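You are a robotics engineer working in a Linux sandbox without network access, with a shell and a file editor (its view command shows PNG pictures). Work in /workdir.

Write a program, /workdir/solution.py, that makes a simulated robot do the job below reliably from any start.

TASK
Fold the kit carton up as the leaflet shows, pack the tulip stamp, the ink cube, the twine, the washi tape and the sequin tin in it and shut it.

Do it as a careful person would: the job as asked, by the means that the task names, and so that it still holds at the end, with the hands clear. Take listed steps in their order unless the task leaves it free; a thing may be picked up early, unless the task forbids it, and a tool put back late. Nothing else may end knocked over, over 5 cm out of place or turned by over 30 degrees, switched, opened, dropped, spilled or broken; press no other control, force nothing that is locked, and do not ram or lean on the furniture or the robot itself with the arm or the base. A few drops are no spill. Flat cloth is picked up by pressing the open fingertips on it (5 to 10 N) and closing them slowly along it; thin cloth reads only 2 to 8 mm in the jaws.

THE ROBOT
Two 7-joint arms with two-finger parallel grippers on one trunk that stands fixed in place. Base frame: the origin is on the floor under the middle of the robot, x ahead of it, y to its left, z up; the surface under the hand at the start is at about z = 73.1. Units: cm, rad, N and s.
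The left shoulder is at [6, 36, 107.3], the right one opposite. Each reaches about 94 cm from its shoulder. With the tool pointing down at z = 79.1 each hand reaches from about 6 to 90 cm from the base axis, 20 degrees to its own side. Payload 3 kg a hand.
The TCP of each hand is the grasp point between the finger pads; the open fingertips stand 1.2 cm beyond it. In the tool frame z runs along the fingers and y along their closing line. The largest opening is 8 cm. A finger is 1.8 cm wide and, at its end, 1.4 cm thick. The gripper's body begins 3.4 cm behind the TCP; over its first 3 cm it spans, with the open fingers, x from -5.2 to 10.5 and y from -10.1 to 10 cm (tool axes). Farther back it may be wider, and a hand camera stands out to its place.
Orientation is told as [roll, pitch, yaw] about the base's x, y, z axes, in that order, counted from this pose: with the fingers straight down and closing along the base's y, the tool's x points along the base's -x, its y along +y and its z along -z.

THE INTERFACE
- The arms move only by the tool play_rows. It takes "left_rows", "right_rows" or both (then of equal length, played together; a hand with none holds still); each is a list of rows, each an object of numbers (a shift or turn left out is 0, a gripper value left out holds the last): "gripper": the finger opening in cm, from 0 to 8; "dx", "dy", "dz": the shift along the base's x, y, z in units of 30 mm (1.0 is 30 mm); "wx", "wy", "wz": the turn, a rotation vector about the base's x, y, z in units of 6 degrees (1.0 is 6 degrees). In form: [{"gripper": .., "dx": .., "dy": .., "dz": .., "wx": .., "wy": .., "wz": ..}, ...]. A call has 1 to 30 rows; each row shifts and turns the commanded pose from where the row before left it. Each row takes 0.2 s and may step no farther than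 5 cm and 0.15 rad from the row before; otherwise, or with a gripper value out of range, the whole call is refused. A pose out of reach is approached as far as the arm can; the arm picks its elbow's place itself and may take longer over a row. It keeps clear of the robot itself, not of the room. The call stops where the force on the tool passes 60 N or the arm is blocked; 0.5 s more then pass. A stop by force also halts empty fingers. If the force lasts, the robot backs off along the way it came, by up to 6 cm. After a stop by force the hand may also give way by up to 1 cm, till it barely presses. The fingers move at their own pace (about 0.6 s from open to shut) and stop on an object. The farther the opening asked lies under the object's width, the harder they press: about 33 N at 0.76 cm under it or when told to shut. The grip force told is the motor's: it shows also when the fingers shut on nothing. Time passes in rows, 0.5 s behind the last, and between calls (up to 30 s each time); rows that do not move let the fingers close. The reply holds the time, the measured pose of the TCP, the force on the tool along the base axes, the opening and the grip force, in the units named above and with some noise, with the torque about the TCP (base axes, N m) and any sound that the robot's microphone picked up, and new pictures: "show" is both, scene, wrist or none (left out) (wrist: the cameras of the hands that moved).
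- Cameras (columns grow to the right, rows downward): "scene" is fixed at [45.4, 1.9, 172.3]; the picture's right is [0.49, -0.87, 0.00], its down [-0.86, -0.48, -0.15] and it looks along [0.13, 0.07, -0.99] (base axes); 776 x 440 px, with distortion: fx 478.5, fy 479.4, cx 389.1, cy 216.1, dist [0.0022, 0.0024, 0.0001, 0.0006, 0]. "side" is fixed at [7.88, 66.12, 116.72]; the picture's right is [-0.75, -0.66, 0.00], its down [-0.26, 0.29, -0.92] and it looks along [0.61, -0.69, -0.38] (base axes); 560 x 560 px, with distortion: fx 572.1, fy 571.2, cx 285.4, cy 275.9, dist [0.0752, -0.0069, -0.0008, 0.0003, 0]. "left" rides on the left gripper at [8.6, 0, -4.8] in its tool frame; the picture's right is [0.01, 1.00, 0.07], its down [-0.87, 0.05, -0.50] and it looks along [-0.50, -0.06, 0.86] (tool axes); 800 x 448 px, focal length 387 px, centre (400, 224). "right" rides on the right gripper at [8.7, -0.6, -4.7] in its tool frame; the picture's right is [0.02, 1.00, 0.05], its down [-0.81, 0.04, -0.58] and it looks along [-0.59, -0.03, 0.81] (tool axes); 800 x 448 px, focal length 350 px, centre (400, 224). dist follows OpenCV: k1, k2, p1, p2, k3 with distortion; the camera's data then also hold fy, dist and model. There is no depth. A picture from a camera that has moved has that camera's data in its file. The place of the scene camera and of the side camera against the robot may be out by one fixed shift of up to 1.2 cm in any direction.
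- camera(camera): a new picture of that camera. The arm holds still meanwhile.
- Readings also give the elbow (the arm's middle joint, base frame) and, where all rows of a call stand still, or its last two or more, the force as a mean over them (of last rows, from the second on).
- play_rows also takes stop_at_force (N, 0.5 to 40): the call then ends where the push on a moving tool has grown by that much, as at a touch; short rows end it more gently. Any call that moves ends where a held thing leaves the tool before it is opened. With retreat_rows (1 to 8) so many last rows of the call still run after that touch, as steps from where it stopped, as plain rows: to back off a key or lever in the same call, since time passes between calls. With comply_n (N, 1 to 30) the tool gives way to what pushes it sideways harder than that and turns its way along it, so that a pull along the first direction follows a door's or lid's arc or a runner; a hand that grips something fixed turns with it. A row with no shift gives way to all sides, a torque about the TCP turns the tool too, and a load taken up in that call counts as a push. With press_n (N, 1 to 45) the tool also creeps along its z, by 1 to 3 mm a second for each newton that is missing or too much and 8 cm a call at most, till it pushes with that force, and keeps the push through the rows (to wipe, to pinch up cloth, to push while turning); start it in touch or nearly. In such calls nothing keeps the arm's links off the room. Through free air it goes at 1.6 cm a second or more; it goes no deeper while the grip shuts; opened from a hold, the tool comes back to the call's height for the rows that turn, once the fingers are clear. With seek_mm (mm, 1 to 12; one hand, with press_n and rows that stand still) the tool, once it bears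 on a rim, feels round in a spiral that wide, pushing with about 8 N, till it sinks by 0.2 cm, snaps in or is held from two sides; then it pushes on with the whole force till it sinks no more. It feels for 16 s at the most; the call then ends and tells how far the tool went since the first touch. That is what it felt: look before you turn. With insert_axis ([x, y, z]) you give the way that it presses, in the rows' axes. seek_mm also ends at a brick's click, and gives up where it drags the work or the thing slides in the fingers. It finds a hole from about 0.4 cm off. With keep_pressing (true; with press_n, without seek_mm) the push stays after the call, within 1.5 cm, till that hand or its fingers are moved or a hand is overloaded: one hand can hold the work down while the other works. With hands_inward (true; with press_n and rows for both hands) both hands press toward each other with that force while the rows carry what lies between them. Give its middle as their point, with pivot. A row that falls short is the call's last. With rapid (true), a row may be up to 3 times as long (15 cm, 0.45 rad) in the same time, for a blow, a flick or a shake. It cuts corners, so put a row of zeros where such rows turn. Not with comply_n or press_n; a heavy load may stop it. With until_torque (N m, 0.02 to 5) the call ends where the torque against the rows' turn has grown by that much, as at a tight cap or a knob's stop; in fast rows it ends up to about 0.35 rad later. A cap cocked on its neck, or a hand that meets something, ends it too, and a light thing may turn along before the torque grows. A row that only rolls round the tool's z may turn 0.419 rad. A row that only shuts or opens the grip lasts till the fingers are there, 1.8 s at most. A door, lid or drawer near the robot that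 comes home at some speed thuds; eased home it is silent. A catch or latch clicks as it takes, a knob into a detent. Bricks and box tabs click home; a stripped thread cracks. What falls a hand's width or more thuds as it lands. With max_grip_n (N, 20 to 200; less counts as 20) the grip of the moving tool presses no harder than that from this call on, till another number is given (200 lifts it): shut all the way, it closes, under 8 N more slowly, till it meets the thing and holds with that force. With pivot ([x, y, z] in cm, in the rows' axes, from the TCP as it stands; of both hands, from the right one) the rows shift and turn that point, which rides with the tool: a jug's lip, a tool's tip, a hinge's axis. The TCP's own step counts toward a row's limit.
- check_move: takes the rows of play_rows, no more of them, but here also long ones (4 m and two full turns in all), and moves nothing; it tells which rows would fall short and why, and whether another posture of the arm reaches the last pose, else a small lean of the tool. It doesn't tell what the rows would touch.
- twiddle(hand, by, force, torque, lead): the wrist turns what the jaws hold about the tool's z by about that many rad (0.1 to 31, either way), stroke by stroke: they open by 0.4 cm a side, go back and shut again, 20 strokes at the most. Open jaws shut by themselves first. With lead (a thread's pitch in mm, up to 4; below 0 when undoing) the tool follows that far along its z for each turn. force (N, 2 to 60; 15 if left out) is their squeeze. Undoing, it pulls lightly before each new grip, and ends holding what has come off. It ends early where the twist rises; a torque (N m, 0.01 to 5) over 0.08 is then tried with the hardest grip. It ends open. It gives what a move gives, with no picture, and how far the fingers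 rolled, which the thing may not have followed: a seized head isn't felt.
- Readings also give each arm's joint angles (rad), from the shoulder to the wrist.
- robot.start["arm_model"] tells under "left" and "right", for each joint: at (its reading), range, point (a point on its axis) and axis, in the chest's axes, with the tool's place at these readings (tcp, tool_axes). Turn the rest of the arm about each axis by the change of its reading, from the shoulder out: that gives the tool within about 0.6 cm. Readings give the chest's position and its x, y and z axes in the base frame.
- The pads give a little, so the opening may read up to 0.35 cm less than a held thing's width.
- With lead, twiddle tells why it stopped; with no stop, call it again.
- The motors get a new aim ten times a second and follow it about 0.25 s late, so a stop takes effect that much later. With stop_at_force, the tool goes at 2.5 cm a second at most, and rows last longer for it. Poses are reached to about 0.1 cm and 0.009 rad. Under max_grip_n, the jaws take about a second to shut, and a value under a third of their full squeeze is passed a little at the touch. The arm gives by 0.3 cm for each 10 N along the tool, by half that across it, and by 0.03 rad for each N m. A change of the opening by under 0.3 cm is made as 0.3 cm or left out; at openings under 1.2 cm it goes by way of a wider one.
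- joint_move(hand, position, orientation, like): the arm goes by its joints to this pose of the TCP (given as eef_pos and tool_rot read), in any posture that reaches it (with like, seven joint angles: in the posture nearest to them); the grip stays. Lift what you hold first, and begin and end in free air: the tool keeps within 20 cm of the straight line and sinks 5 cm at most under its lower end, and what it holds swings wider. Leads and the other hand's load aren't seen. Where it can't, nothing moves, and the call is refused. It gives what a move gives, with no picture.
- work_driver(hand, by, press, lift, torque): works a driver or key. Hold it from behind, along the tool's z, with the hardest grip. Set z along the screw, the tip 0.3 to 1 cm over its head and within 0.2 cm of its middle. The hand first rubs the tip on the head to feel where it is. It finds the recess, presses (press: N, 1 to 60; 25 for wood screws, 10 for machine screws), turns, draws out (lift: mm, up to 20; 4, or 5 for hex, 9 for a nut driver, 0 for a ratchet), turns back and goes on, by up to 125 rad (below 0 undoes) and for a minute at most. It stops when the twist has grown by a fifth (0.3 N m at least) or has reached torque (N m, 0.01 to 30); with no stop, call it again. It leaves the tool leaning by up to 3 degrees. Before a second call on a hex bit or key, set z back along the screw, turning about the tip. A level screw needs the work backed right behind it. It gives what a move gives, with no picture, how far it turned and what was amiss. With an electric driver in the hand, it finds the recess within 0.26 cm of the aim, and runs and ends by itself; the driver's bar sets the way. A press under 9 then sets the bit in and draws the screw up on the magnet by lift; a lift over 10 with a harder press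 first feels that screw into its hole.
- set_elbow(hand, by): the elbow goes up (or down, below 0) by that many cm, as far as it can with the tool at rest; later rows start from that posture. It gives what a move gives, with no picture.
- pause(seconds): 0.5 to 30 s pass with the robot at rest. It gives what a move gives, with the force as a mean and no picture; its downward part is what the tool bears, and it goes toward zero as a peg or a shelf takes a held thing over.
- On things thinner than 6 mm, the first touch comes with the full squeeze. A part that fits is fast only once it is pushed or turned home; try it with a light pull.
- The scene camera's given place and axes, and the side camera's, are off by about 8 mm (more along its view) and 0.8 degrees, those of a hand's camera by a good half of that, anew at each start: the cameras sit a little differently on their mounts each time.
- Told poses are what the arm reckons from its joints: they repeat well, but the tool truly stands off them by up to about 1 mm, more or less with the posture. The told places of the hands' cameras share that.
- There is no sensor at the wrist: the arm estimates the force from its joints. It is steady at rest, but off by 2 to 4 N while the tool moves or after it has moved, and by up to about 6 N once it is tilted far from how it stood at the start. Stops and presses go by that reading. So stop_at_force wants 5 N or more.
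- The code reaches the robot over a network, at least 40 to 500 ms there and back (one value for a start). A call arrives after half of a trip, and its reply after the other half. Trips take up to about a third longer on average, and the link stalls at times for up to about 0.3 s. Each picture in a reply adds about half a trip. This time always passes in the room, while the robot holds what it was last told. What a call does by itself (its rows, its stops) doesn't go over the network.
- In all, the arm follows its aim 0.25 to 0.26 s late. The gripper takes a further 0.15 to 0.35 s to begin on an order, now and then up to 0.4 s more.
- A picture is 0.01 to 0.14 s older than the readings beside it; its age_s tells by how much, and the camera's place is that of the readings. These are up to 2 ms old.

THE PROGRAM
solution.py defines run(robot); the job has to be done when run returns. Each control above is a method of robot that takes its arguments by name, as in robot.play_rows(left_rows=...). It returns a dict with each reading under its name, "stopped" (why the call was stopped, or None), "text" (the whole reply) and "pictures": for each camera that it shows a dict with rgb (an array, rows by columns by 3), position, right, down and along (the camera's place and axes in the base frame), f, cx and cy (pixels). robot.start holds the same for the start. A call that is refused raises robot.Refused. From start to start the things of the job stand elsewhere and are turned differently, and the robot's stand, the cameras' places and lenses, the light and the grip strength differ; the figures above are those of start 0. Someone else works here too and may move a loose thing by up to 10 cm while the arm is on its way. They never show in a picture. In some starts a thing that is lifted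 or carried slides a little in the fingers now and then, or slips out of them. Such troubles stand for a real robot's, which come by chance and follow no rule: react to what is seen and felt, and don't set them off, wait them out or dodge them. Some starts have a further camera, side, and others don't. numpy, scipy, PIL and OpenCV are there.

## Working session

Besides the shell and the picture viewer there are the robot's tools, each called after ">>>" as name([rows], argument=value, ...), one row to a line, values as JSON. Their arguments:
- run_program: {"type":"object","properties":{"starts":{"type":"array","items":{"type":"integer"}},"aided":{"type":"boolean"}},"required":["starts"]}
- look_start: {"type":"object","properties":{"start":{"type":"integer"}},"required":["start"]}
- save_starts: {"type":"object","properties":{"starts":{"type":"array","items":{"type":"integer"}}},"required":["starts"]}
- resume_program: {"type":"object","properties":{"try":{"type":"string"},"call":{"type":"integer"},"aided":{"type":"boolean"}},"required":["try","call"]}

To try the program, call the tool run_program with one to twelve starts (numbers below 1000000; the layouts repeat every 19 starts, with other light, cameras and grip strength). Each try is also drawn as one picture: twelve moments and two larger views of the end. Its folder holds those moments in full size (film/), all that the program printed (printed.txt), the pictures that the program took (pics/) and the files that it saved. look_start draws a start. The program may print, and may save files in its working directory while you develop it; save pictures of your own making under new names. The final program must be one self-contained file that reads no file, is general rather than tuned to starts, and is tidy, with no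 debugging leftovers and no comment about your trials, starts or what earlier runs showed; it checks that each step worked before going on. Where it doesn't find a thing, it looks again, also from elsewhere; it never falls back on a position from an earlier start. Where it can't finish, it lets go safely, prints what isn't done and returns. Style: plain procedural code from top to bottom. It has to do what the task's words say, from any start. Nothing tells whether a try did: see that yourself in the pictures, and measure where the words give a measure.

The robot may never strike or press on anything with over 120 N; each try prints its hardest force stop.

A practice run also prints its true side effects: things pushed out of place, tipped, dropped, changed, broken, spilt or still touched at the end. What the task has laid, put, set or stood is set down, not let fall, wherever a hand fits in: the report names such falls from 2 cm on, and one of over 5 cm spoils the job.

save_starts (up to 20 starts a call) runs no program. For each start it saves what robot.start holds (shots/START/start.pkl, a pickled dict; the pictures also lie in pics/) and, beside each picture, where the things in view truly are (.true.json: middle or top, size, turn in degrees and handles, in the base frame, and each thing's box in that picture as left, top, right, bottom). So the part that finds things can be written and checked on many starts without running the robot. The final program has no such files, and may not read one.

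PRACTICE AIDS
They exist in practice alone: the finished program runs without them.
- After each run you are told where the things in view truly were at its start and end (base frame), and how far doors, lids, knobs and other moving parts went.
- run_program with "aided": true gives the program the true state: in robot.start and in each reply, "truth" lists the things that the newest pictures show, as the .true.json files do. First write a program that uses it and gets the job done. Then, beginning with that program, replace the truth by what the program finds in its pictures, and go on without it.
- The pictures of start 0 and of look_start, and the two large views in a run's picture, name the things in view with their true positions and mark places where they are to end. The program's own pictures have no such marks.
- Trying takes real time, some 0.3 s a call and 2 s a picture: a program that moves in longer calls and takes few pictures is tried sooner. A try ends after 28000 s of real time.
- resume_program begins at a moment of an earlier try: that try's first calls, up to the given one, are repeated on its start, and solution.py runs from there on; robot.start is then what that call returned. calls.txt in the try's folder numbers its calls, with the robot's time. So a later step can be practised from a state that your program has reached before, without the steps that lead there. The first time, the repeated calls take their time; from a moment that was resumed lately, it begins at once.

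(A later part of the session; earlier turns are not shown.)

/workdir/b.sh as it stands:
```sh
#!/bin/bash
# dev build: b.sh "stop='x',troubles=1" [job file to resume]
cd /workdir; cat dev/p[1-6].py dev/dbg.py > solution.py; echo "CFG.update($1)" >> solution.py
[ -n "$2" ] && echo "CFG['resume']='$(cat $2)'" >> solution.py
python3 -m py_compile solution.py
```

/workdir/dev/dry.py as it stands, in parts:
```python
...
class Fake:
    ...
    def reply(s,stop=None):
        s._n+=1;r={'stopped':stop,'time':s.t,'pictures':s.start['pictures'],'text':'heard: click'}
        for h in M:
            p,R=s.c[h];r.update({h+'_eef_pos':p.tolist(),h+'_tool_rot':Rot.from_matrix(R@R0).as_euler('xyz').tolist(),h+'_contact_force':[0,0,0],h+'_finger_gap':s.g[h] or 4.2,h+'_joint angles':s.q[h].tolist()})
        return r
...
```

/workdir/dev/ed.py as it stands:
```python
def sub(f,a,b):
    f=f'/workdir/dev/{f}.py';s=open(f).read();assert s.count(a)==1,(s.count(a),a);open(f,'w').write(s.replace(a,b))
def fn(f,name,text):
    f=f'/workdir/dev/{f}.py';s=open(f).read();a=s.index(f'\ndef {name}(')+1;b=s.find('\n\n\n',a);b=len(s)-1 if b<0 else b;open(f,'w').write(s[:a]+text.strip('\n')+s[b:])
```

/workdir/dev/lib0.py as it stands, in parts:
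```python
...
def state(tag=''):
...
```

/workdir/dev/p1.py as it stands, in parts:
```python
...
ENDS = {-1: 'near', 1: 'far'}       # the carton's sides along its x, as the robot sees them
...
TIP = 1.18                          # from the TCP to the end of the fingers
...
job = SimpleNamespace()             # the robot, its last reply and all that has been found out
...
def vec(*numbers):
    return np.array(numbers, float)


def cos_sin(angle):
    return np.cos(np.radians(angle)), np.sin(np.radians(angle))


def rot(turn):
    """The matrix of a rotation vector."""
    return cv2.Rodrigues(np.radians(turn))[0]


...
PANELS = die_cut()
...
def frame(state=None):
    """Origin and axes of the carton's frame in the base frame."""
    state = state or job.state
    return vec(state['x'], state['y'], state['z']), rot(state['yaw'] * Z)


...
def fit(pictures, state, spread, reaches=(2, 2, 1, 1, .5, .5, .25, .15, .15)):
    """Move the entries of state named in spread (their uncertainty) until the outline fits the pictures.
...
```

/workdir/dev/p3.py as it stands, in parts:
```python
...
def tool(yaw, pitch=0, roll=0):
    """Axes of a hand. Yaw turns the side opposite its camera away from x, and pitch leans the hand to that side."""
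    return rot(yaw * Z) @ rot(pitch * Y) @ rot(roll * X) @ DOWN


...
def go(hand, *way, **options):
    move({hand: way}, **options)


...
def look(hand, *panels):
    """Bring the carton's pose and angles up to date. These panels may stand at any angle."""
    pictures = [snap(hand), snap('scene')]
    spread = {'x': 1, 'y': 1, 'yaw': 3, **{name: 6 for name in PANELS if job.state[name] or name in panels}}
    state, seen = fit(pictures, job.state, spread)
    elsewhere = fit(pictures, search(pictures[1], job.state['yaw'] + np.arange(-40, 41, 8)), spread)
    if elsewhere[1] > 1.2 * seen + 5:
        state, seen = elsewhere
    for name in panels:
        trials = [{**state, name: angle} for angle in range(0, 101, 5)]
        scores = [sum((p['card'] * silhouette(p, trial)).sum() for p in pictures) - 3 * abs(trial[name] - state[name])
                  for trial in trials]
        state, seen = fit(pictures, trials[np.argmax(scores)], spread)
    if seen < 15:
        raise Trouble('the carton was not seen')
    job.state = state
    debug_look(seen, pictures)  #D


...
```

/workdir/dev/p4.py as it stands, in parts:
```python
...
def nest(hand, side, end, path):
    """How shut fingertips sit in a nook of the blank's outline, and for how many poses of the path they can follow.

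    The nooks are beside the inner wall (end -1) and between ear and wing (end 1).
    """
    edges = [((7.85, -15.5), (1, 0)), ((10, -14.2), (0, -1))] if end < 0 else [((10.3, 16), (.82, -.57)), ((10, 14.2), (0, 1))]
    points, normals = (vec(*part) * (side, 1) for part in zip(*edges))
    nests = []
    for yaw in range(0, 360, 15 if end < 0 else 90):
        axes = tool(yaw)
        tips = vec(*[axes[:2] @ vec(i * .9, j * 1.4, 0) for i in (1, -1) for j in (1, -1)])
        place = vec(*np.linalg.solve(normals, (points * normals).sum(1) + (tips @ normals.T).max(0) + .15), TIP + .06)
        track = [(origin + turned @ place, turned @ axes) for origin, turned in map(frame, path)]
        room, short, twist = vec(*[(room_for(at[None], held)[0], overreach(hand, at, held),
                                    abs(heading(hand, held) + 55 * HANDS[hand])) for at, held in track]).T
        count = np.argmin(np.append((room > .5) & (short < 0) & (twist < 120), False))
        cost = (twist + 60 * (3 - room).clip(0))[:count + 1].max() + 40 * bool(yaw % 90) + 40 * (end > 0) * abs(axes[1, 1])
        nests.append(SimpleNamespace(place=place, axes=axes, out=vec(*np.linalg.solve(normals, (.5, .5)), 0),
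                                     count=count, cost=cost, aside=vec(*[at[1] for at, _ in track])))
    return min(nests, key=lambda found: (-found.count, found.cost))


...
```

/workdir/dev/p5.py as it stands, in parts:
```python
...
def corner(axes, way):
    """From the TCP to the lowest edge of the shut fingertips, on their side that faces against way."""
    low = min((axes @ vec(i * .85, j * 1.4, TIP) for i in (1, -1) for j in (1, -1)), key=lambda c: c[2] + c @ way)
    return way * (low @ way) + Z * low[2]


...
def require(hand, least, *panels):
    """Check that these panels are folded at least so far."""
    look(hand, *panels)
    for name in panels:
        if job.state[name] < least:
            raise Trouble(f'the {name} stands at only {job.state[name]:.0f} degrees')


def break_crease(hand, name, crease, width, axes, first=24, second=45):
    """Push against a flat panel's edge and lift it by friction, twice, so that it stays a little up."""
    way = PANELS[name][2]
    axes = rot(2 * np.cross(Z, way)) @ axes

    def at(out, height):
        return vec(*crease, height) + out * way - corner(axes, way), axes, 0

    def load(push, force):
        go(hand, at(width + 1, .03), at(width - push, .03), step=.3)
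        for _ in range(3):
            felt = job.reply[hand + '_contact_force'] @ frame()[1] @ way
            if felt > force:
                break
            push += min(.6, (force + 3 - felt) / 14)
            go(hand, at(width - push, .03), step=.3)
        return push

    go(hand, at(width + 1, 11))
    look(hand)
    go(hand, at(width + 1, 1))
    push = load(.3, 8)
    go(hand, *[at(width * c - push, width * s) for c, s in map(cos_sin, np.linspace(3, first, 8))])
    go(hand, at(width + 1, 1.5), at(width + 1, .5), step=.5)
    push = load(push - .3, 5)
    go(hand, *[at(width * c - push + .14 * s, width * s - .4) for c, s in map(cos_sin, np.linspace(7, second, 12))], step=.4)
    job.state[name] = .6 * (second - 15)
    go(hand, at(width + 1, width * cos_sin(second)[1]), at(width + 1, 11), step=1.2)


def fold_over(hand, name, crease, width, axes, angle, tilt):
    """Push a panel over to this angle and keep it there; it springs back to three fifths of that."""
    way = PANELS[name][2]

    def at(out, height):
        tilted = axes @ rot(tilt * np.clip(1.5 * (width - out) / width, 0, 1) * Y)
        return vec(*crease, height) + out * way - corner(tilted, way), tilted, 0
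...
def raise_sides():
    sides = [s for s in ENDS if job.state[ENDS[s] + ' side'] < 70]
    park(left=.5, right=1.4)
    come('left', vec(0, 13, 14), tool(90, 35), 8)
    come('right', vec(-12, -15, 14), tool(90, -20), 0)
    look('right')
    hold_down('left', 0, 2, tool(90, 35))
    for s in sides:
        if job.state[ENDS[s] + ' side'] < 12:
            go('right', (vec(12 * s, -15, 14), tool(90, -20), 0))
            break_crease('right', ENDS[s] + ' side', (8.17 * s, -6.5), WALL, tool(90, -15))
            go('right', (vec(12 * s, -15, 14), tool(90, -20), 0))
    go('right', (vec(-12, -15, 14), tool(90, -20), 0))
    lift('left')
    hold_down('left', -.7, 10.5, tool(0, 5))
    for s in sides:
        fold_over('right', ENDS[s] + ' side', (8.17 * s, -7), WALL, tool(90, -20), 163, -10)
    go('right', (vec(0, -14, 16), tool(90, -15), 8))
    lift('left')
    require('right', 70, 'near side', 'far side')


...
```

>>> run_program(starts=[51,57], aided=true)

```text
start 51: the program ran to its end; ended at 435 s after 169 calls; force stops 0; side effects: none; picture: runs/045_start51/film.png
truly, at the start (base frame, cm): kit carton middle [57.2, -1.3, 73.4], turned -9.0 degrees; tulip stamp middle [81.4, 0.3, 74.3], turned 153.0 degrees; kit carton inside top [57.3, -1.1, 73.6], turned -9.0 degrees; ink cube middle [78.8, 13.1, 74.2], turned -39.0 degrees; twine middle [71.6, -18.4, 74.3], turned -81.0 degrees; washi tape middle [80.9, -32.5, 74.1], turned 16.0 degrees; sequin tin middle [77.4, -5.0, 74.2], turned -159.0 degrees; kit carton right lid wing middle [70.2, 19.3, 73.4], turned to 0.0 degrees (shut 90.0, open 0.0); kit carton lid middle [60.6, 20.4, 73.4], turned to 0.0 degrees (shut 90.0, open 0.0); kit carton lid flap middle [62.1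, 30.5, 73.4], turned to 0.0 degrees (shut 90.0, open 0.0); kit carton back wall middle [58.9, 9.8, 73.4], turned to -0.0 degrees (shut 90.0, open 0.0); kit carton right back ear middle [69.5, 8.2, 73.4], turned to 0.0 degrees (shut 90.0, open 0.0); kit carton left lid wing middle [51.0, 22.2, 73.4], turned to 0.0 degrees (shut 90.0, open 0.0); kit carton left back ear middle [48.4, 11.4, 73.4], turned to 0.0 degrees (shut 90.0, open 0.0); kit carton right side middle [67.8, -2.9, 73.4], turned to -0.0 degrees (shut 90.0, open 0.0); kit carton inner wall middle [54.7, -18.0, 73.4], turned to 0.0 degrees (shut 90.0, open 0.0)
truly, at the end (base frame, cm): kit carton middle [55.6, -5.7, 73.4], turned -2.0 degrees; tulip stamp middle [81.4, 0.3, 74.3], turned 153.0 degrees; kit carton inside top [55.6, -5.5, 73.6], turned -2.0 degrees; ink cube middle [78.8, 13.1, 74.2], turned -39.0 degrees; twine middle [76.8, -18.3, 74.3], turned -96.0 degrees; washi tape middle [80.9, -32.5, 74.1], turned 16.0 degrees; sequin tin middle [77.4, -5.0, 74.2], turned -159.0 degrees; kit carton back wall middle [55.9, 5.5, 73.4], turned to -0.0 degrees (shut 90.0, open 0.0); kit carton left back ear middle [46.2, 5.3, 76.1], turned to -34.1 degrees (shut 90.0, open 0.0); kit carton right back ear middle [65.0, 5.1, 75.9], turned to -18.4 degrees (shut 90.0, open 0.0); kit carton wall top middle [55.2, -19.8, 73.4], turned to -0.0 degrees (shut 90.0, open 0.0); kit carton inner wall middle [55.1, -22.6, 73.4], turned to 0.0 degrees (shut 90.0, open 0.0); kit carton front wall middle [55.3, -16.9, 73.4], turned to 0.0 degrees (shut 90.0, open 0.0); kit carton right front ear middle [64.5, -17.0, 75.9], turned to -18.4 degrees (shut 90.0, open 0.0); kit carton left side middle [47.5, -5.5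, 76.0], turned to 92.6 degrees (shut 90.0, open 0.0); kit carton left front ear middle [45.6, -16.2, 76.1], turned to -33.5 degrees (shut 90.0, open 0.0)
truly, parts that move: kit carton right lid wing turns from 90 (shut) to 0 (open) degrees: 0 at the start, 0 to 0.1 on the way, 0.1 at the end; kit carton lid turns from 90 (shut) to 0 (open) degrees: 0 at the start, 0 to 0 on the way, 0 at the end; kit carton lid flap turns from 90 (shut) to 0 (open) degrees: 0 at the start, 0 to 0 on the way, 0 at the end; kit carton back wall turns from 90 (shut) to 0 (open) degrees: -0 at the start, -0 to -0 on the way, -0 at the end; kit carton right back ear turns from 90 (shut) to 0 (open) degrees: 0 at the start, -39.1 to 0 on the way, -18.4 at the end; kit carton left lid wing turns from 90 (shut) to 0 (open) degrees: 0 at the start, 0 to 0.1 on the way, 0.1 at the end; kit carton left back ear turns from 90 (shut) to 0 (open) degrees: 0 at the start, -62.1 to 0.1 on the way, -34.1 at the end; kit carton right side turns from 90 (shut) to 0 (open) degrees: -0 at the start, -0 to 149.5 on the way, 87.2 at the end
raise_sides: the near side stands at only -2 degrees
raise_sides: the near side stands at only 45 degrees

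start 57: the program ran to its end; ended at 509 s after 184 calls; force stops 0; side effects: none; picture: runs/045_start57/film.png
truly, at the start (base frame, cm): kit carton middle [57.8, 1.0, 73.3], turned -15.0 degrees; tulip stamp middle [80.3, -19.2, 74.1], turned 31.0 degrees; kit carton inside top [57.8, 1.2, 73.4], turned -15.0 degrees; ink cube middle [83.8, 30.2, 74.0], turned -174.0 degrees; twine middle [68.0, 35.1, 74.4], turned -81.0 degrees; washi tape middle [76.5, 0.9, 74.1], turned 75.0 degrees; sequin tin middle [74.4, 20.3, 74.3], turned -117.0 degrees; model window wall middle [72.2, -33.1, 79.4], turned -4.0 degrees; kit carton left lid wing middle [54.0, 25.0, 73.3], turned to 0.0 degrees (shut 90.0, open 0.0); kit carton right front ear middle [65.3, -12.6, 73.3], turned to 0.0 degrees (shut 90.0, open 0.0); model tulip middle [61.7, -37.7, 76.7], turned -94.0 degrees; kit carton lid flap middle [65.9, 32.1, 73.3], turned to -0.0 degrees (shut 90.0, open 0.0); kit carton inner wall middle [53.5, -15.4, 73.3], turned to 0.0 degrees (shut 90.0, open 0.0); kit carton wall top middle [54.2, -12.6, 73.3], turned to 0.0 degrees (shut 90.0, open 0.0); model clock wall middle [75.2, -38.6, 79.4], turned -4.0 degrees; kit carton front wall middle [54.9, -9.8, 73.3], turned to -0.0 degrees (shut 90.0, open 0.0)
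truly, at the end (base frame, cm): kit carton middle [53.6, 4.2, 73.3], turned 1.0 degrees; tulip stamp middle [80.3, -19.2, 74.1], turned 31.0 degrees; kit carton inside top [53.6, 4.4, 73.4], turned 1.0 degrees; ink cube middle [83.8, 30.2, 74.0], turned -174.0 degrees; twine middle [75.3, 38.0, 74.2], turned -80.0 degrees; washi tape middle [76.5, 0.9, 74.1], turned 75.0 degrees; sequin tin middle [81.1, 35.6, 74.0], turned -132.0 degrees; kit carton back wall middle [53.3, 15.4, 73.3], turned to -0.0 degrees (shut 90.0, open 0.0); kit carton left back ear middle [44.0, 14.9, 75.8], turned to -25.4 degrees (shut 90.0, open 0.0); kit carton right back ear middle [62.8, 15.2, 75.8], turned to -27.0 degrees (shut 90.0, open 0.0); kit carton wall top middle [53.8, -9.9, 73.3], turned to -0.0 degrees (shut 90.0, open 0.0); kit carton inner wall middle [53.9, -12.7, 73.3], turned to 0.0 degrees (shut 90.0, open 0.0); kit carton front wall middle [53.8, -7.0, 73.3], turned to 0.0 degrees (shut 90.0, open 0.0); kit carton left side middle [45.4, 4.1, 75.8], turned to 90.3 degrees (shut 90.0, open 0.0); kit carton right front ear middle [63.2, -6.5, 75.8], turned to -27.0 degrees (shut 90.0, open 0.0); kit carton left front ear middle [44.4, -6.9, 75.8], turned to -25.5 degrees (shut 90.0, open 0.0)
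truly, parts that move: kit carton left lid wing turns from 90 (shut) to 0 (open) degrees: 0 at the start, 0 to 0.1 on the way, 0.1 at the end; kit carton right front ear turns from 90 (shut) to 0 (open) degrees: 0 at the start, -53.4 to 0.1 on the way, -27 at the end; kit carton lid flap turns from 90 (shut) to 0 (open) degrees: -0 at the start, -0.1 to -0 on the way, 0 at the end; kit carton inner wall turns from 90 (shut) to 0 (open) degrees: 0 at the start, 0 to 0 on the way, 0 at the end; kit carton wall top turns from 90 (shut) to 0 (open) degrees: 0 at the start, 0 to 0 on the way, -0 at the end; kit carton front wall turns from 90 (shut) to 0 (open) degrees: -0 at the start, -0 to -0 on the way, 0 at the end; kit carton right side turns from 90 (shut) to 0 (open) degrees: 0 at the start, 0 to 153.2 on the way, 90.7 at the end; kit carton left back ear turns from 90 (shut) to 0 (open) degrees: 0 at the start, -50 to 0.1 on the way, -25.4 at the end
raise_sides: the near side stands at only 5 degrees
raise_sides: the near side stands at only 53 degrees
```

```bash
cd /workdir && grep -v "^  " runs/045_start51/log.txt | cut -c1-220; grep "fold_over" runs/045_start51/log.txt | head -22 | cut -c1-250
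```

```text
STEP 0 survey n3 t8 at 0.00,0.00,0.00,73.00
look n34 survey seen119 err[0.05,0.06] y0.3
look n39 survey seen118 err[0.04,-0.02] y0.3
STEP 1 lay_out n41 t116 at 57.34,-1.32,351.25,73.24
found n43 twine right yaw15 lean0 wash:0.46/1.91 twin:0.95/0.14 sequ:0.46/26.28
look n58 lay_out seen91 err[-0.01,0.00] y0.6
look n64 lay_out seen81 err[-0.01,0.02] y0.4
STEP 2 raise_sides n69 t193 at 55.40,-5.58,358.41,73.24
look n75 raise_sides seen105 err[-0.05,-0.05] y0.1
look n81 break_crease seen121 err[0.04,-0.02] y0.0
look n93 break_crease seen73 err[-0.07,-0.12] y-0.5 ns=16/0
look n109 fold_over seen126 err[0.02,0.00] y-0.2
look n117 fold_over seen74 err[0.14,0.17] y-0.5 ns=93/0
look n126 require seen81 err[-0.03,-0.15] y0.4 ffe=0/-18 fbe=0/-18
TROUBLE n126 the near side stands at only -2 degrees
STEP 2 raise_sides n133 t350 at 55.47,-5.75,357.38,73.24
look n139 raise_sides seen87 err[-0.07,-0.05] y0.7 ffe=0/-18 fbe=0/-18
look n145 break_crease seen97 err[0.06,-0.03] y0.6 ffe=0/-18 fbe=0/-18
look n161 fold_over seen112 err[0.00,0.07] y0.5 ffe=0/-18 fbe=0/-18
look n170 require seen56 err[0.02,-0.10] y0.3 ns=45/93 nfe=0/-34 ffe=0/-18 nbe=0/-34 fbe=0/-18
TROUBLE n170 the near side stands at only 45 degrees
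  n107 t276 fold_over:917<raise_sides:942 L[-0.32,10.36,1.59] F[-6,2,31] g7.98 R[-15.58,-7.10,12.49] F[1,1,4] g0.0 C[0.2,0.1,0.2] y0 t0
look n109 fold_over seen126 err[0.02,0.00] y-0.2
  n110 t279 fold_over:919<raise_sides:942 L[-0.49,10.22,1.55] F[-5,1,31] g7.98 R[-15.51,-7.14,2.86] F[1,0,4] g0.0 C[-0.0,-0.0,0.2] y0 t0
  n111 t285 fold_over:920<raise_sides:942 L[-0.48,10.21,1.55] F[-4,1,30] g7.98 R[-5.47,-7.14,2.97] F[1,1,4] g0.0 C[-0.0,-0.1,0.2] y0 t0
  n112 t286 fold_over:920<raise_sides:942 L[-0.48,10.21,1.55] F[-4,2,30] g7.98 R[-5.47,-7.23,3.00] F[2,1,4] g0.0 C[-0.0,-0.1,0.2] y0 t0
  n113 t296 dwell:406<fold_over:921 L[-0.48,10.21,1.55] F[-4,1,30] g7.98 R[-5.47,-7.23,3.00] F[2,1,4] g0.0 C[-0.0,-0.1,0.2] y0 t0
  n114 t299 fold_over:923<raise_sides:942 L[-0.48,10.21,1.55] F[-4,1,30] g7.98 R[-10.92,-7.13,12.59] F[1,0,2] g0.0 C[-0.0,-0.1,0.2] y0 t0
  n115 t302 fold_over:917<raise_sides:942 L[-0.47,10.21,1.55] F[-4,1,30] g7.98 R[15.87,-7.23,12.45] F[1,0,3] g0.0 C[-0.0,-0.1,0.2] y0 t0
look n117 fold_over seen74 err[0.14,0.17] y-0.5 ns=93/0
  n118 t304 fold_over:919<raise_sides:942 L[-0.64,10.14,1.55] F[-4,1,30] g7.98 R[15.82,-7.21,2.84] F[1,-0,2] g0.0 C[-0.1,-0.2,0.2] y0 t0
  n119 t311 fold_over:920<raise_sides:942 L[-0.67,10.12,1.55] F[-3,1,29] g7.98 R[5.87,-7.18,3.84] F[-2,1,21] g0.0 C[-0.2,-0.2,0.2] y-1 t0 fs=144 ffe=-20 fbe=-20
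  n120 t312 fold_over:920<raise_sides:942 L[-0.67,10.12,1.55] F[-3,1,29] g7.98 R[5.83,-7.18,3.74] F[-2,-0,19] g0.0 C[-0.2,-0.2,0.2] y-1 t0 fs=146 ffe=-27 fbe=-27
  n121 t322 dwell:406<fold_over:921 L[-0.66,10.11,1.55] F[-3,1,29] g7.98 R[5.77,-7.20,3.60] F[-2,-0,15] g0.0 C[-0.2,-0.2,0.2] y-1 t0 fs=150 ffe=-39 fbe=-39
  n122 t325 fold_over:923<raise_sides:942 L[-0.66,10.11,1.55] F[-3,0,28] g7.98 R[11.17,-7.19,12.58] F[1,0,2] g0.0 C[-0.2,-0.2,0.2] y-1 t0 fs=88 ffe=-18 fbe=-18
  n159 t407 fold_over:917<raise_sides:942 L[-0.47,10.36,1.57] F[-5,1,30] g7.98 R[-15.51,-7.11,12.49] F[1,0,3] g0.0 C[0.2,-0.2,0.2] y0 t0
look n161 fold_over seen112 err[0.00,0.07] y0.5 ffe=0/-18 fbe=0/-18
  n162 t410 fold_over:919<raise_sides:942 L[-0.55,10.45,1.56] F[-4,1,29] g7.98 R[-15.49,-7.19,2.79] F[0,-0,2] g0.0 C[-0.0,-0.1,0.2] y-1 t0
  n163 t416 fold_over:920<raise_sides:942 L[-0.35,10.41,1.55] F[2,0,27] g7.98 R[-5.40,-7.12,3.61] F[-3,-2,22] g0.0 C[0.4,-0.1,0.2] y0 t0 ns=148 nfe=-31 nbe=-31
  n164 t417 fold_over:920<raise_sides:942 L[-0.35,10.41,1.55] F[2,1,28] g7.98 R[-5.33,-7.13,3.45] F[-0,-1,18] g0.0 C[0.4,-0.1,0.2] y0 t0 ns=152 nfe=-47 nbe=-47
  n165 t427 dwell:406<fold_over:921 L[-0.35,10.41,1.55] F[2,1,28] g7.98 R[-5.30,-7.12,3.32] F[2,-0,14] g0.0 C[0.4,-0.1,0.2] y0 t0 ns=156 nfe=-61 nbe=-62
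  n166 t430 fold_over:923<raise_sides:942 L[-0.35,10.41,1.55] F[1,1,28] g7.98 R[-10.91,-7.13,12.52] F[3,-0,4] g0.0 C[0.3,-0.1,0.2] y0 t0 ns=93 nfe=-34 nbe=-34
```

View /workdir/runs/045_start51/film.png

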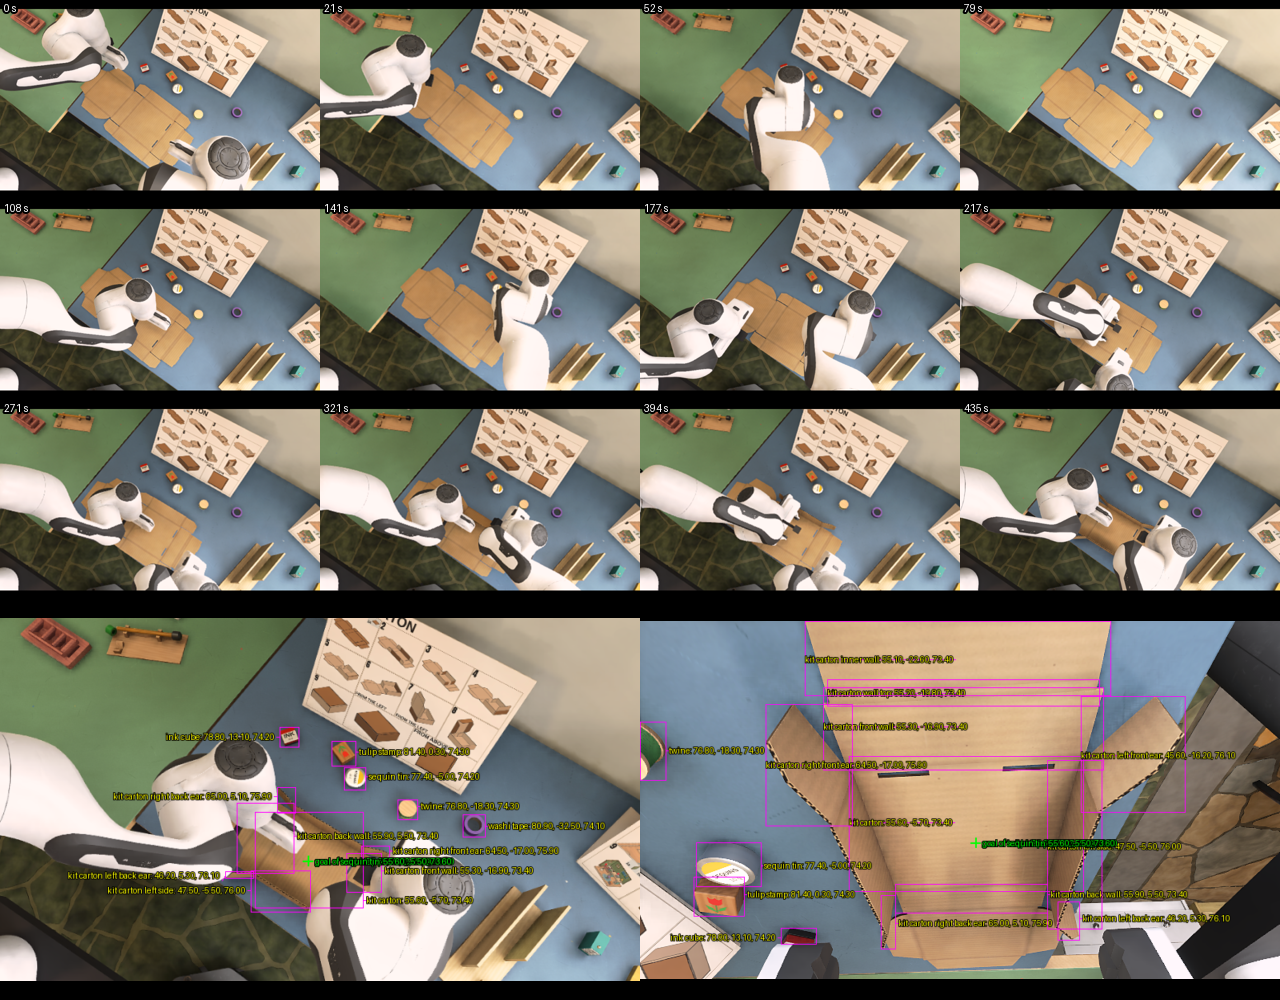

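```bash
cd /workdir && for r in 045_start51 045_start57; do grep -E "break_crease|hold_down" runs/$r/log.txt | sed 's/<raise_sides:[0-9]*//; s/break_crease/bc/g' | cut -c1-170 | awk 'NR<=13 || (NR>=26 && NR<=37)'; echo; done
```

```text
  n76 t211 hold_down:861 L[0.02,1.88,2.74] F[-2,-2,1] g7.98 R[-11.84,-15.07,14.03] F[1,-1,3] g0.0 C[0.0,0.1,0.2] y-0 t0
  n77 t213 hold_down:862 L[0.19,1.85,1.78] F[-5,-0,28] g7.98 R[-11.90,-15.02,14.03] F[1,-1,3] g0.0 C[0.2,-0.0,0.2] y-0 t0
  n79 t216 bc:891 L[0.20,1.85,1.78] F[-5,-1,27] g7.98 R[-15.71,-6.61,12.27] F[2,1,3] g0.0 C[0.2,-0.0,0.2] y-0 t0
look n81 bc seen121 err[0.04,-0.02] y0.0
  n82 t218 bc:893 L[0.01,1.91,1.78] F[-4,-1,27] g7.98 R[-15.71,-6.59,2.31] F[-0,1,3] g0.0 C[-0.0,0.0,0.2] y-0 t0
  n83 t221 load:882<bc:894 L[0.02,1.90,1.78] F[-3,-1,26] g7.98 R[-15.26,-6.64,1.37] F[-21,-0,10] g0.0 C[-0.0,0.0,0.2] y-0 t0
  n84 t224 bc:895 L[0.02,1.90,1.78] F[-4,-1,28] g7.98 R[-13.91,-6.58,3.47] F[1,0,2] g0.0 C[-0.0,0.0,0.2] y-0 t0
  n85 t226 bc:896 L[0.03,1.90,1.78] F[-4,-1,28] g7.98 R[-15.63,-6.62,1.84] F[-0,1,4] g0.0 C[-0.0,0.0,0.2] y-0 t0
  n86 t228 load:882<bc:897 L[0.03,1.90,1.78] F[-3,-1,26] g7.98 R[-15.27,-6.61,1.42] F[-14,-3,8] g0.0 C[-0.0,0.0,0.2] y-0 t0
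  n87 t231 bc:898 L[0.05,1.89,1.78] F[-4,-1,27] g7.98 R[-13.29,-6.61,4.58] F[1,0,2] g0.0 C[-0.0,0.0,0.2] y-0 t0
  n88 t234 bc:900 L[0.05,1.89,1.78] F[-3,-1,27] g7.98 R[-15.69,-6.56,12.42] F[2,0,2] g0.0 C[0.1,0.0,0.2] y-0 t0
  n91 t240 bc:891 L[0.07,1.91,1.78] F[-3,-3,27] g7.98 R[15.80,-6.59,12.44] F[0,0,2] g0.0 C[0.1,0.0,0.2] y-0 t0
look n93 bc seen73 err[-0.07,-0.12] y-0.5 ns=16/0
  n143 t373 bc:891 L[0.74,1.97,2.31] F[2,-2,34] g7.98 R[-15.68,-6.64,12.33] F[-1,1,2] g0.0 C[-0.0,0.0,0.2] y-1 t0
look n145 bc seen97 err[0.06,-0.03] y0.6 ffe=0/-18 fbe=0/-18
  n146 t376 bc:893 L[0.71,1.95,2.31] F[2,-3,34] g7.98 R[-15.69,-6.69,2.28] F[1,1,2] g0.0 C[-0.1,0.0,0.2] y-1 t0
  n147 t378 load:882<bc:894 L[0.70,1.95,2.31] F[2,-2,34] g7.98 R[-15.14,-6.69,1.42] F[-17,-1,8] g0.0 C[-0.1,0.0,0.2] y0 t0
  n148 t381 bc:895 L[0.71,1.96,2.31] F[2,-2,35] g7.98 R[-13.92,-6.63,3.45] F[1,-1,4] g0.0 C[-0.1,0.0,0.2] y0 t0
  n149 t383 bc:896 L[0.72,1.96,2.31] F[2,-2,34] g7.98 R[-15.60,-6.67,1.90] F[0,-1,1] g0.0 C[-0.1,0.0,0.2] y0 t0
  n150 t385 load:882<bc:897 L[0.72,1.96,2.31] F[2,-2,34] g7.98 R[-14.64,-6.64,1.42] F[-2,-1,5] g0.0 C[-0.1,-0.1,0.2] y0 t0
  n151 t386 load:888<bc:897 L[0.72,1.96,2.30] F[3,-3,34] g7.98 R[-14.57,-6.65,1.41] F[-8,-4,6] g0.0 C[-0.1,-0.1,0.2] y0 t0
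  n152 t390 bc:898 L[0.79,2.01,2.32] F[3,-2,34] g7.98 R[-13.22,-6.78,4.54] F[-9,-4,4] g0.0 C[0.0,-0.1,0.2] y0 t0 ns=38
  n153 t392 bc:900 L[0.77,2.03,2.32] F[2,-1,35] g7.98 R[-15.60,-6.61,12.42] F[1,-1,3] g0.0 C[0.0,-0.1,0.2] y0 t0 ns=14
  n157 t403 hold_down:861 L[-0.78,10.45,2.40] F[0,-2,2] g7.98 R[-11.80,-15.15,14.03] F[1,1,2] g0.0 C[-0.1,-0.1,0.2] y0 t0
  n158 t406 hold_down:862 L[-0.47,10.36,1.56] F[-5,2,30] g7.98 R[-11.85,-15.14,14.05] F[1,1,2] g0.0 C[0.2,-0.2,0.2] y0 t0

  n89 t265 hold_down:861 L[-0.05,2.01,2.77] F[-0,-4,-1] g7.97 R[-12.16,-14.97,13.98] F[1,-0,1] g0.0 C[0.0,0.2,0.2] y0 t0
  n90 t268 hold_down:862 L[0.04,1.93,1.79] F[-4,-2,32] g7.97 R[-12.16,-14.99,14.03] F[2,0,0] g0.0 C[0.0,0.1,0.2] y0 t0
  n92 t271 bc:891 L[0.05,1.93,1.79] F[-4,-2,32] g7.97 R[-15.84,-6.47,12.38] F[2,-2,0] g0.0 C[0.0,0.1,0.2] y0 t0
look n94 bc seen109 err[0.06,-0.16] y-0.3
  n95 t274 bc:893 L[-0.05,2.04,1.78] F[-5,-3,35] g7.97 R[-15.82,-6.50,2.32] F[2,2,0] g0.0 C[-0.1,0.2,0.2] y0 t0
  n96 t276 load:882<bc:894 L[-0.04,2.04,1.78] F[-4,-2,35] g7.97 R[-14.63,-6.47,1.42] F[-2,-1,2] g0.0 C[-0.1,0.2,0.2] y0 t0
  n97 t278 load:888<bc:894 L[0.18,2.13,1.81] F[2,-2,34] g7.97 R[-14.22,-6.53,1.43] F[-8,-2,3] g0.0 C[0.2,0.3,0.2] y0 t0
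  n98 t281 bc:895 L[0.25,2.11,1.80] F[3,-2,33] g7.97 R[-13.74,-6.54,3.27] F[-6,-1,-4] g0.0 C[0.3,0.3,0.2] y0 t0 ns=21
  n99 t283 bc:896 L[0.24,2.11,1.80] F[3,-2,34] g7.97 R[-15.84,-6.52,1.90] F[-1,-1,2] g0.0 C[0.3,0.3,0.2] y0 t0 ns=5
  n100 t286 load:882<bc:897 L[0.22,2.11,1.80] F[4,-2,33] g7.97 R[-15.01,-6.56,1.39] F[-18,-0,5] g0.0 C[0.2,0.3,0.2] y0 t0
  n101 t289 bc:898 L[0.22,2.10,1.80] F[2,-2,34] g7.97 R[-12.85,-6.55,4.60] F[-1,-1,-2] g0.0 C[0.2,0.3,0.2] y0 t0
  n102 t292 bc:900 L[0.21,2.10,1.79] F[2,-2,33] g7.97 R[-15.85,-6.60,12.41] F[2,-1,-2] g0.0 C[0.2,0.3,0.2] y0 t0
  n105 t299 bc:891 L[0.19,2.14,1.78] F[0,-2,35] g7.97 R[15.53,-6.54,12.41] F[1,-3,-1] g0.0 C[0.2,0.3,0.2] y0 t0
  n155 t438 hold_down:862 L[0.72,2.11,2.33] F[1,-5,38] g8.0 R[-12.00,-14.99,14.06] F[1,-1,1] g0.0 C[0.1,0.1,0.2] y-1 t0 fs=85
  n157 t441 bc:891 L[0.72,2.12,2.33] F[2,-5,38] g8.0 R[-15.71,-6.57,12.32] F[2,-3,1] g0.0 C[0.1,0.1,0.2] y-1 t0
look n159 bc seen87 err[0.02,-0.19] y0.3 ffe=0/-27 fbe=0/-27
  n160 t444 bc:893 L[0.64,2.22,2.33] F[2,-5,38] g8.0 R[-15.68,-6.53,2.40] F[1,-2,-0] g0.0 C[-0.0,0.2,0.2] y-0 t0
  n161 t446 load:882<bc:894 L[0.66,2.22,2.33] F[3,-5,38] g8.0 R[-14.54,-6.58,1.41] F[-5,-1,2] g0.0 C[-0.0,0.2,0.2] y1 t0
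  n162 t448 load:888<bc:894 L[0.72,2.22,2.33] F[4,-5,38] g7.97 R[-14.40,-6.61,1.44] F[-11,-2,5] g0.0 C[0.1,0.2,0.2] y1 t0
  n163 t451 bc:895 L[0.77,2.31,2.35] F[5,-4,39] g7.94 R[-13.83,-6.63,3.26] F[-7,-2,-1] g0.0 C[0.2,0.3,0.2] y1 t0 ns=25
  n164 t453 bc:896 L[0.73,2.33,2.32] F[4,-3,39] g7.97 R[-15.73,-6.53,1.89] F[1,-2,0] g0.0 C[0.1,0.3,0.2] y1 t0 ns=7
  n165 t456 load:882<bc:897 L[0.72,2.33,2.32] F[4,-3,38] g7.97 R[-14.35,-6.55,1.43] F[-4,-1,-1] g0.0 C[0.1,0.3,0.2] y1 t0
  n166 t457 load:888<bc:897 L[0.72,2.33,2.32] F[4,-3,38] g7.97 R[-14.27,-6.54,1.42] F[-8,-1,2] g0.0 C[0.1,0.3,0.2] y1 t0
  n167 t460 bc:898 L[0.76,2.33,2.33] F[5,-4,38] g7.94 R[-12.74,-6.60,4.57] F[-4,-2,-3] g0.0 C[0.2,0.3,0.2] y1 t0 ns=47
  n168 t464 bc:900 L[0.72,2.34,2.32] F[4,-3,39] g7.97 R[-15.73,-6.61,12.49] F[-0,0,-0] g0.0 C[0.2,0.3,0.2] y1 t0 ns=20
```

```bash
cd /workdir && grep -n "def bite" -A32 dev/ops.py | cut -c1-200 | head -80; grep -n "def sides" -A22 dev/*.py | cut -c1-220 | head -50
```

```text
16:def bite(h,k,c,u,w,R,top=45,first=24):
17-    R=lean(u,2)@R;c=V(*c,0);k0=corner(R,u)
18-    at=lambda s,z:(c+u*s+Z*z-k0,R,0)
19-    go('over',**{h:[at(w+1,11),at(w+1,1)]},hold=1)
20-    S.work=[h]
21-    def load(pre,need):
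22-        go('',**{h:[at(w+1,.03),at(w-pre,.03)]},step=.3,hold=1)
23-        for i in range(3):
24-            f=force(h)@u
25-            if f>need or S.fake: break
26-            pre+=min(.6,(need+3-f)/14);go('',**{h:[at(w-pre,.03)]},step=.3,hold=1)
27-        state(f'pre{pre:.1f}');return pre
28-    pre=load(.3,8)
29-    go('b1',**{h:[at(w*cs(a)[0]-pre,w*cs(a)[1]) for a in np.linspace(3,first,8)]},hold=1)
30-    go('',**{h:[at(w+1,1.5),at(w+1,.03)]},step=.5,hold=1)
31-    pre=load(pre-.3,5)
32-    go('b2',**{h:[at(w*cs(a)[0]-pre+.1*a/top,w*cs(a)[1]-.4) for a in np.linspace(7,top,12)]},step=.4,hold=1)
33-    S.ang[k]=.6*(top-15)
34-    go('off',**{h:[at(w+1,w*cs(top)[1]),at(w+1,11)]},step=1.2);S.work=[];frame()
35-def overfold(h,k,c,u,w,R,a0,a1,t=9,more=-10):
36-    c=V(*c,0);r=w-1
37-    def at(s,z):
38-        Q=R@Ry(more*np.clip((w-s)/w*1.5,0,1));return (c+u*s+Z*z-corner(Q,u),Q,0)
39-    def P(a):
40-        C,s=cs(a);n=.15-.3
41-        return at(w*C+n*s,max(.3,w*s-.9)) if a<90 else at(r*C+n*s,.15+r*s-.05*C)
42-    go('over',**{h:[at(w+1,11),at(w+1,1.3)]},hold=1)
43-    S.work=[h]
44-    go('',**{h:[at(w+1,.3)]+[P(a) for a in np.linspace(a0,90,14)]},step=.6)
45-    S.ang[k]=a1
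46-    go('fold',**{h:[P(a) for a in np.linspace(90,a1,12)]},step=.6,hold=1);dwell(t);state('dwelt')
47-    S.ang[k]=.6*a1
48-    go('off',**{h:[P(a) for a in np.linspace(a1,90,6)]+[at(1.5,w),at(1.5,11)]},step=1.2);S.work=[]
dev/ops.py:63:def sides():
dev/ops.py-64-    S.show=['right']
dev/ops.py-65-    go('a',left=[((0,13,14),tool(90,35),8)],right=[((-14,-15,14),tool(90,-15),0)])
dev/ops.py-66-    press('left',(0,2),tool(90,35))
dev/ops.py-67-    for s in(-1,1): bite('right','LR'[s>0]+'s',(s*8.17,-6.5),s*X,5.1,tool(90,-15));go('',right=[((s*12,-15,14),tool(90,-20)),((-s*12,-15,14),tool(90,-20))])
dev/ops.py-68-    lift('left');press('left',(-.7,10.5),tool(0,5))
dev/ops.py-69-    for s in(-1,1): overfold('right','LR'[s>0]+'s',(s*8.17,-7),s*X,5.1,tool(90,-20),17,163)
dev/ops.py-70-def ears():
dev/ops.py-71-    S.show=['right']
dev/ops.py-72-    lift('left');press('left',(0,18),tool(0,5))
dev/ops.py-73-    for s in(1,-1): ear('right',s,-1)
dev/ops.py-74-    go('',right=[((0,-18,14),tool(90,-20),8)]);lift('left');go('',left=[((-8,22,14),tool(0,-10),0)])
dev/ops.py-75-    S.show=['left']
dev/ops.py-76-    press('right',(0,-12),tool(90,-20))
dev/ops.py-77-    for s in(-1,1): ear('left',s,1)
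dev/ops.py-78-    go('',left=[((0,22,14),tool(0,10),8)]);lift('right');go('end',right=[((0,-22,14),tool(0,20),0)])
dev/ops.py-79-    cam('side')
dev/ops.py-80-
dev/ops.py-81-def chain(f,t,r):
dev/ops.py-82-    p=V(0,-8.68,.15)
dev/ops.py-83-    for a,l in((f,5.1),(f+min(t-8,92),.66),(f+t,r)): p=p+l*V(0,-cs(a)[0],cs(a)[1])
dev/ops.py-84-    return p+.15*V(0,-cs(a)[1],-cs(a)[0])
dev/ops.py-85-def front():
```

```bash
cd /workdir && for r in 045_start51 045_start57; do grep -E "lay_out|survey:5[89]|pick_up|set_down" runs/$r/log.txt | grep -v "travel\|lift" | sed 's/<make_room:[0-9]*//;s/<put_aside:[0-9]*//' | cut -c1-190; echo; done
```

```text
  n35 t101 survey:597 L[0.07,0.02,3.11] F[-0,-1,2] g0.0 R[-9.24,-52.85,32.63] F[0,-1,2] g8.02 C[-0.0,-0.1,0.1] y-0 t0
  n36 t105 survey:598 L[0.09,-0.05,1.52] F[1,-0,3] g0.0 R[-9.24,-52.85,32.63] F[0,-1,2] g8.02 C[0.1,-0.0,0.1] y-0 t0 STOP:row 14 (left hand): the force on the tool changed by as much as was 
STEP 1 lay_out n41 t116 at 57.34,-1.32,351.25,73.24
  n45 t127 pick_up:671 L[-25.23,50.06,32.74] F[1,-1,1] g7.98 R[16.80,-14.52,1.78] F[3,1,3] g6.38 C[-0.0,0.0,0.2] y-0 t0
  n46 t130 pick_up:672 L[-25.23,50.06,32.74] F[1,-1,1] g7.98 R[16.80,-14.52,1.79] F[3,1,3] g3.72 C[-0.0,0.0,0.2] y-0 t0
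  n49 t138 set_down:682 L[-25.23,50.06,32.74] F[-0,-1,1] g7.98 R[22.02,-13.91,2.59] F[1,0,4] g3.72 C[-0.0,0.0,0.2] y-0 t0 twin[76.8,-18.4,1.9]t0
  n50 t141 set_down:683 L[-25.24,50.06,32.74] F[-0,-1,1] g7.98 R[22.06,-13.85,1.84] F[1,-0,3] g3.72 C[-0.0,0.0,0.2] y-0 t0 twin[76.9,-18.4,1.1]t0 STOP:row 11 (right hand): the force on the t
  n51 t142 set_down:690 L[-25.24,50.06,32.74] F[-0,-1,0] g7.98 R[22.00,-13.87,1.91] F[2,1,2] g4.71 C[-0.0,0.0,0.2] y-0 t0
look n58 lay_out seen91 err[-0.01,0.00] y0.6
  n59 t166 lay_out:840 L[-12.99,15.66,2.24] F[1,-1,0] g0.0 R[9.94,-15.73,2.13] F[-0,-1,2] g0.0 C[0.0,-0.0,0.2] y-1 t0
  n60 t169 lay_out:841 L[-12.00,15.14,1.27] F[-1,1,2] g0.0 R[9.47,-15.33,1.29] F[2,-2,6] g0.0 C[0.0,-0.0,0.2] y-1 t0
  n61 t174 lay_out:842 L[-15.09,9.06,1.31] F[1,0,0] g0.0 R[9.59,-18.68,1.30] F[2,1,6] g0.0 C[-1.2,-4.5,0.2] y6 t0
  n62 t176 lay_out:845 L[-12.99,15.66,15.26] F[0,0,0] g0.0 R[9.95,-15.73,15.13] F[1,1,3] g0.0 C[0.2,0.1,0.2] y0 t0
look n64 lay_out seen81 err[-0.01,0.02] y0.4

  n35 t108 survey:597 L[0.01,0.10,3.08] F[0,-1,0] g0.0 R[-3.54,-55.83,32.72] F[0,1,-0] g8.0 C[0.1,0.1,-0.1] y-0 t0
  n36 t112 survey:598 L[0.12,0.05,1.27] F[1,-1,-1] g0.0 R[-3.55,-55.83,32.72] F[-0,1,-1] g8.0 C[0.1,0.1,-0.1] y-0 t0 STOP:row 17 (left hand): the force on the tool changed by as much as was 
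STEP 1 lay_out n41 t124 at 57.72,0.86,345.05,73.08
  n45 t137 pick_up:671 L[1.28,35.69,1.76] F[-1,-1,0] g6.54 R[-3.51,-55.79,32.99] F[3,0,2] g8.0 C[0.0,0.2,0.2] y-0 t0
  n46 t140 pick_up:672 L[1.26,35.67,1.89] F[0,-0,2] g3.91 R[-3.51,-55.79,32.99] F[2,0,2] g8.0 C[0.0,0.2,0.2] y-0 t0
  n49 t148 set_down:682 L[7.49,40.45,2.56] F[-1,-1,-2] g3.91 R[-3.51,-55.79,32.99] F[3,0,1] g8.0 C[0.0,0.2,0.2] y-0 t0 twin[75.2,38.0,2.0]t3
  n50 t151 set_down:683 L[7.52,40.45,1.75] F[1,-2,0] g3.91 R[-3.51,-55.79,32.99] F[2,0,1] g8.0 C[0.0,0.2,0.2] y-0 t0 twin[75.3,38.0,1.2]t3 STOP:row 9 (left hand): the force on the tool chang
  n51 t152 set_down:690 L[7.52,40.45,1.88] F[0,-1,-1] g4.9 R[-3.51,-55.79,32.99] F[2,0,1] g8.0 C[0.0,0.2,0.2] y-0 t0
  n58 t175 pick_up:671 L[10.94,22.92,1.71] F[0,-1,0] g6.7 R[-3.51,-55.79,32.99] F[2,-1,0] g8.0 C[0.0,0.2,0.2] y-0 t0
  n59 t178 pick_up:672 L[10.94,22.92,1.71] F[0,-1,0] g4.31 R[-3.51,-55.79,32.99] F[2,-1,0] g8.0 C[0.0,0.2,0.2] y-0 t0
  n62 t186 set_down:682 L[13.45,39.60,2.51] F[-1,-1,-1] g4.31 R[-3.51,-55.79,32.99] F[2,-0,2] g8.0 C[0.0,0.2,0.2] y-0 t0 sequ[81.1,35.6,2.0]t0
  n63 t189 set_down:683 L[13.50,39.60,1.41] F[0,-2,0] g4.31 R[-3.50,-55.79,32.99] F[2,-0,2] g8.0 C[0.0,0.2,0.2] y-0 t0 sequ[81.1,35.6,0.9]t0 STOP:row 12 (left hand): the force on the tool ch
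  n64 t191 set_down:690 L[13.46,39.56,1.55] F[-0,-2,-1] g5.3 R[-3.51,-55.79,32.99] F[2,-0,2] g8.0 C[0.0,0.2,0.2] y-0 t0
  n68 t203 park:501<lay_out:835 L[-30.31,44.87,32.93] F[1,-1,0] g8.0 R[-3.51,-55.79,32.98] F[2,1,0] g8.0 C[0.0,0.2,0.2] y-0 t0
look n72 lay_out seen143 err[-0.11,-0.14] y0.6
  n73 t218 lay_out:840 L[-12.98,15.70,2.18] F[0,-2,-0] g0.0 R[10.16,-16.38,2.22] F[2,-0,1] g0.0 C[0.1,0.1,0.2] y-1 t0
  n74 t221 lay_out:841 L[-12.00,15.20,1.24] F[-1,-2,5] g0.0 R[9.63,-15.83,1.25] F[1,-1,0] g0.0 C[0.1,0.1,0.2] y-1 t0
  n75 t226 lay_out:842 L[-21.32,13.36,1.26] F[1,3,3] g0.0 R[8.10,-10.64,1.25] F[5,-2,2] g0.0 C[-4.9,2.1,0.2] y14 t0
  n76 t228 lay_out:845 L[-12.99,15.75,15.20] F[1,-1,-1] g0.0 R[10.17,-16.40,15.25] F[3,2,1] g0.0 C[0.6,0.0,0.2] y-1 t0
look n78 lay_out seen129 err[-0.14,-0.17] y-0.0
```

```bash
cd /workdir/dev && export OMP_NUM_THREADS=1 OPENBLAS_NUM_THREADS=1 && python3 - <<'E'
from ed import *
fn('p5','break_crease','''
def break_crease(hand, name, crease, width, axes, first=24, second=45):
    """Push against a flat panel's edge and lift it by friction, twice, so that it stays a little up."""
    way = PANELS[name][2]
    axes = rot(2 * np.cross(Z, way)) @ axes

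    def at(out, height):
        return vec(*crease, height) + out * way - corner(axes, way), axes, 0

    def load(push, force):
        go(hand, at(width + 1, .25), at(width + .3, .25), at(width + .1, .03), at(width - push, .03), step=.3)
        for _ in range(3):
            felt = job.reply[hand + '_contact_force'] @ frame()[1] @ way
            if felt > force:
                break
            push += min(.6, (force + 3 - felt) / 14)
            go(hand, at(width - push, .03), step=.3)
        return push

    go(hand, at(width + 1, 11))
    look(hand, name)
    for _ in range(3):
        if job.state[name] > 11:
            return
        go(hand, at(width + 1, 1))
        push = load(.3, 8)
        go(hand, *[at(width * c - push, width * s) for c, s in map(cos_sin, np.linspace(3, first, 8))])
        go(hand, at(width + 1, 1.5), at(width + 1, .5), step=.5)
        push = load(push - .3, 5)
        go(hand, *[at(width * c - push + .14 * s, width * s - .4) for c, s in map(cos_sin, np.linspace(7, second, 12))],
           step=.4)
        job.state[name] = .6 * (second - 15)
        go(hand, at(width + 1, width * cos_sin(second)[1]), at(width + 1, 11), step=1.2)
        look(hand, name)
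    require(hand, 9, name)
''')
sub('p5',"""tool(90, -20), 163, -10)
""","""tool(90, -20), 163, -10)
        job.state.update({ENDS[s] + ' front ear': -25, ENDS[s] + ' back ear': -25})     # the floor levers them outward
""")
sub('p3',"""        trials = [{**state, name: angle} for angle in range(0, 101, 5)]""","""        trials = [{**state, name: angle} for angle in range(-50 * ('ear' in name.split()), 101, 5)]""")
sub('p3',"""        state, seen = fit(pictures, trials[np.argmax(scores)], spread)
""","""        state, seen = max((state, seen), fit(pictures, trials[np.argmax(scores)], spread), key=lambda found: found[1])
""")
sub('p4',"+ .15), TIP + .06)","+ .15), TIP + .16)")
E
cd .. && ./b.sh "troubles=2"
```

```text
(no output)
```

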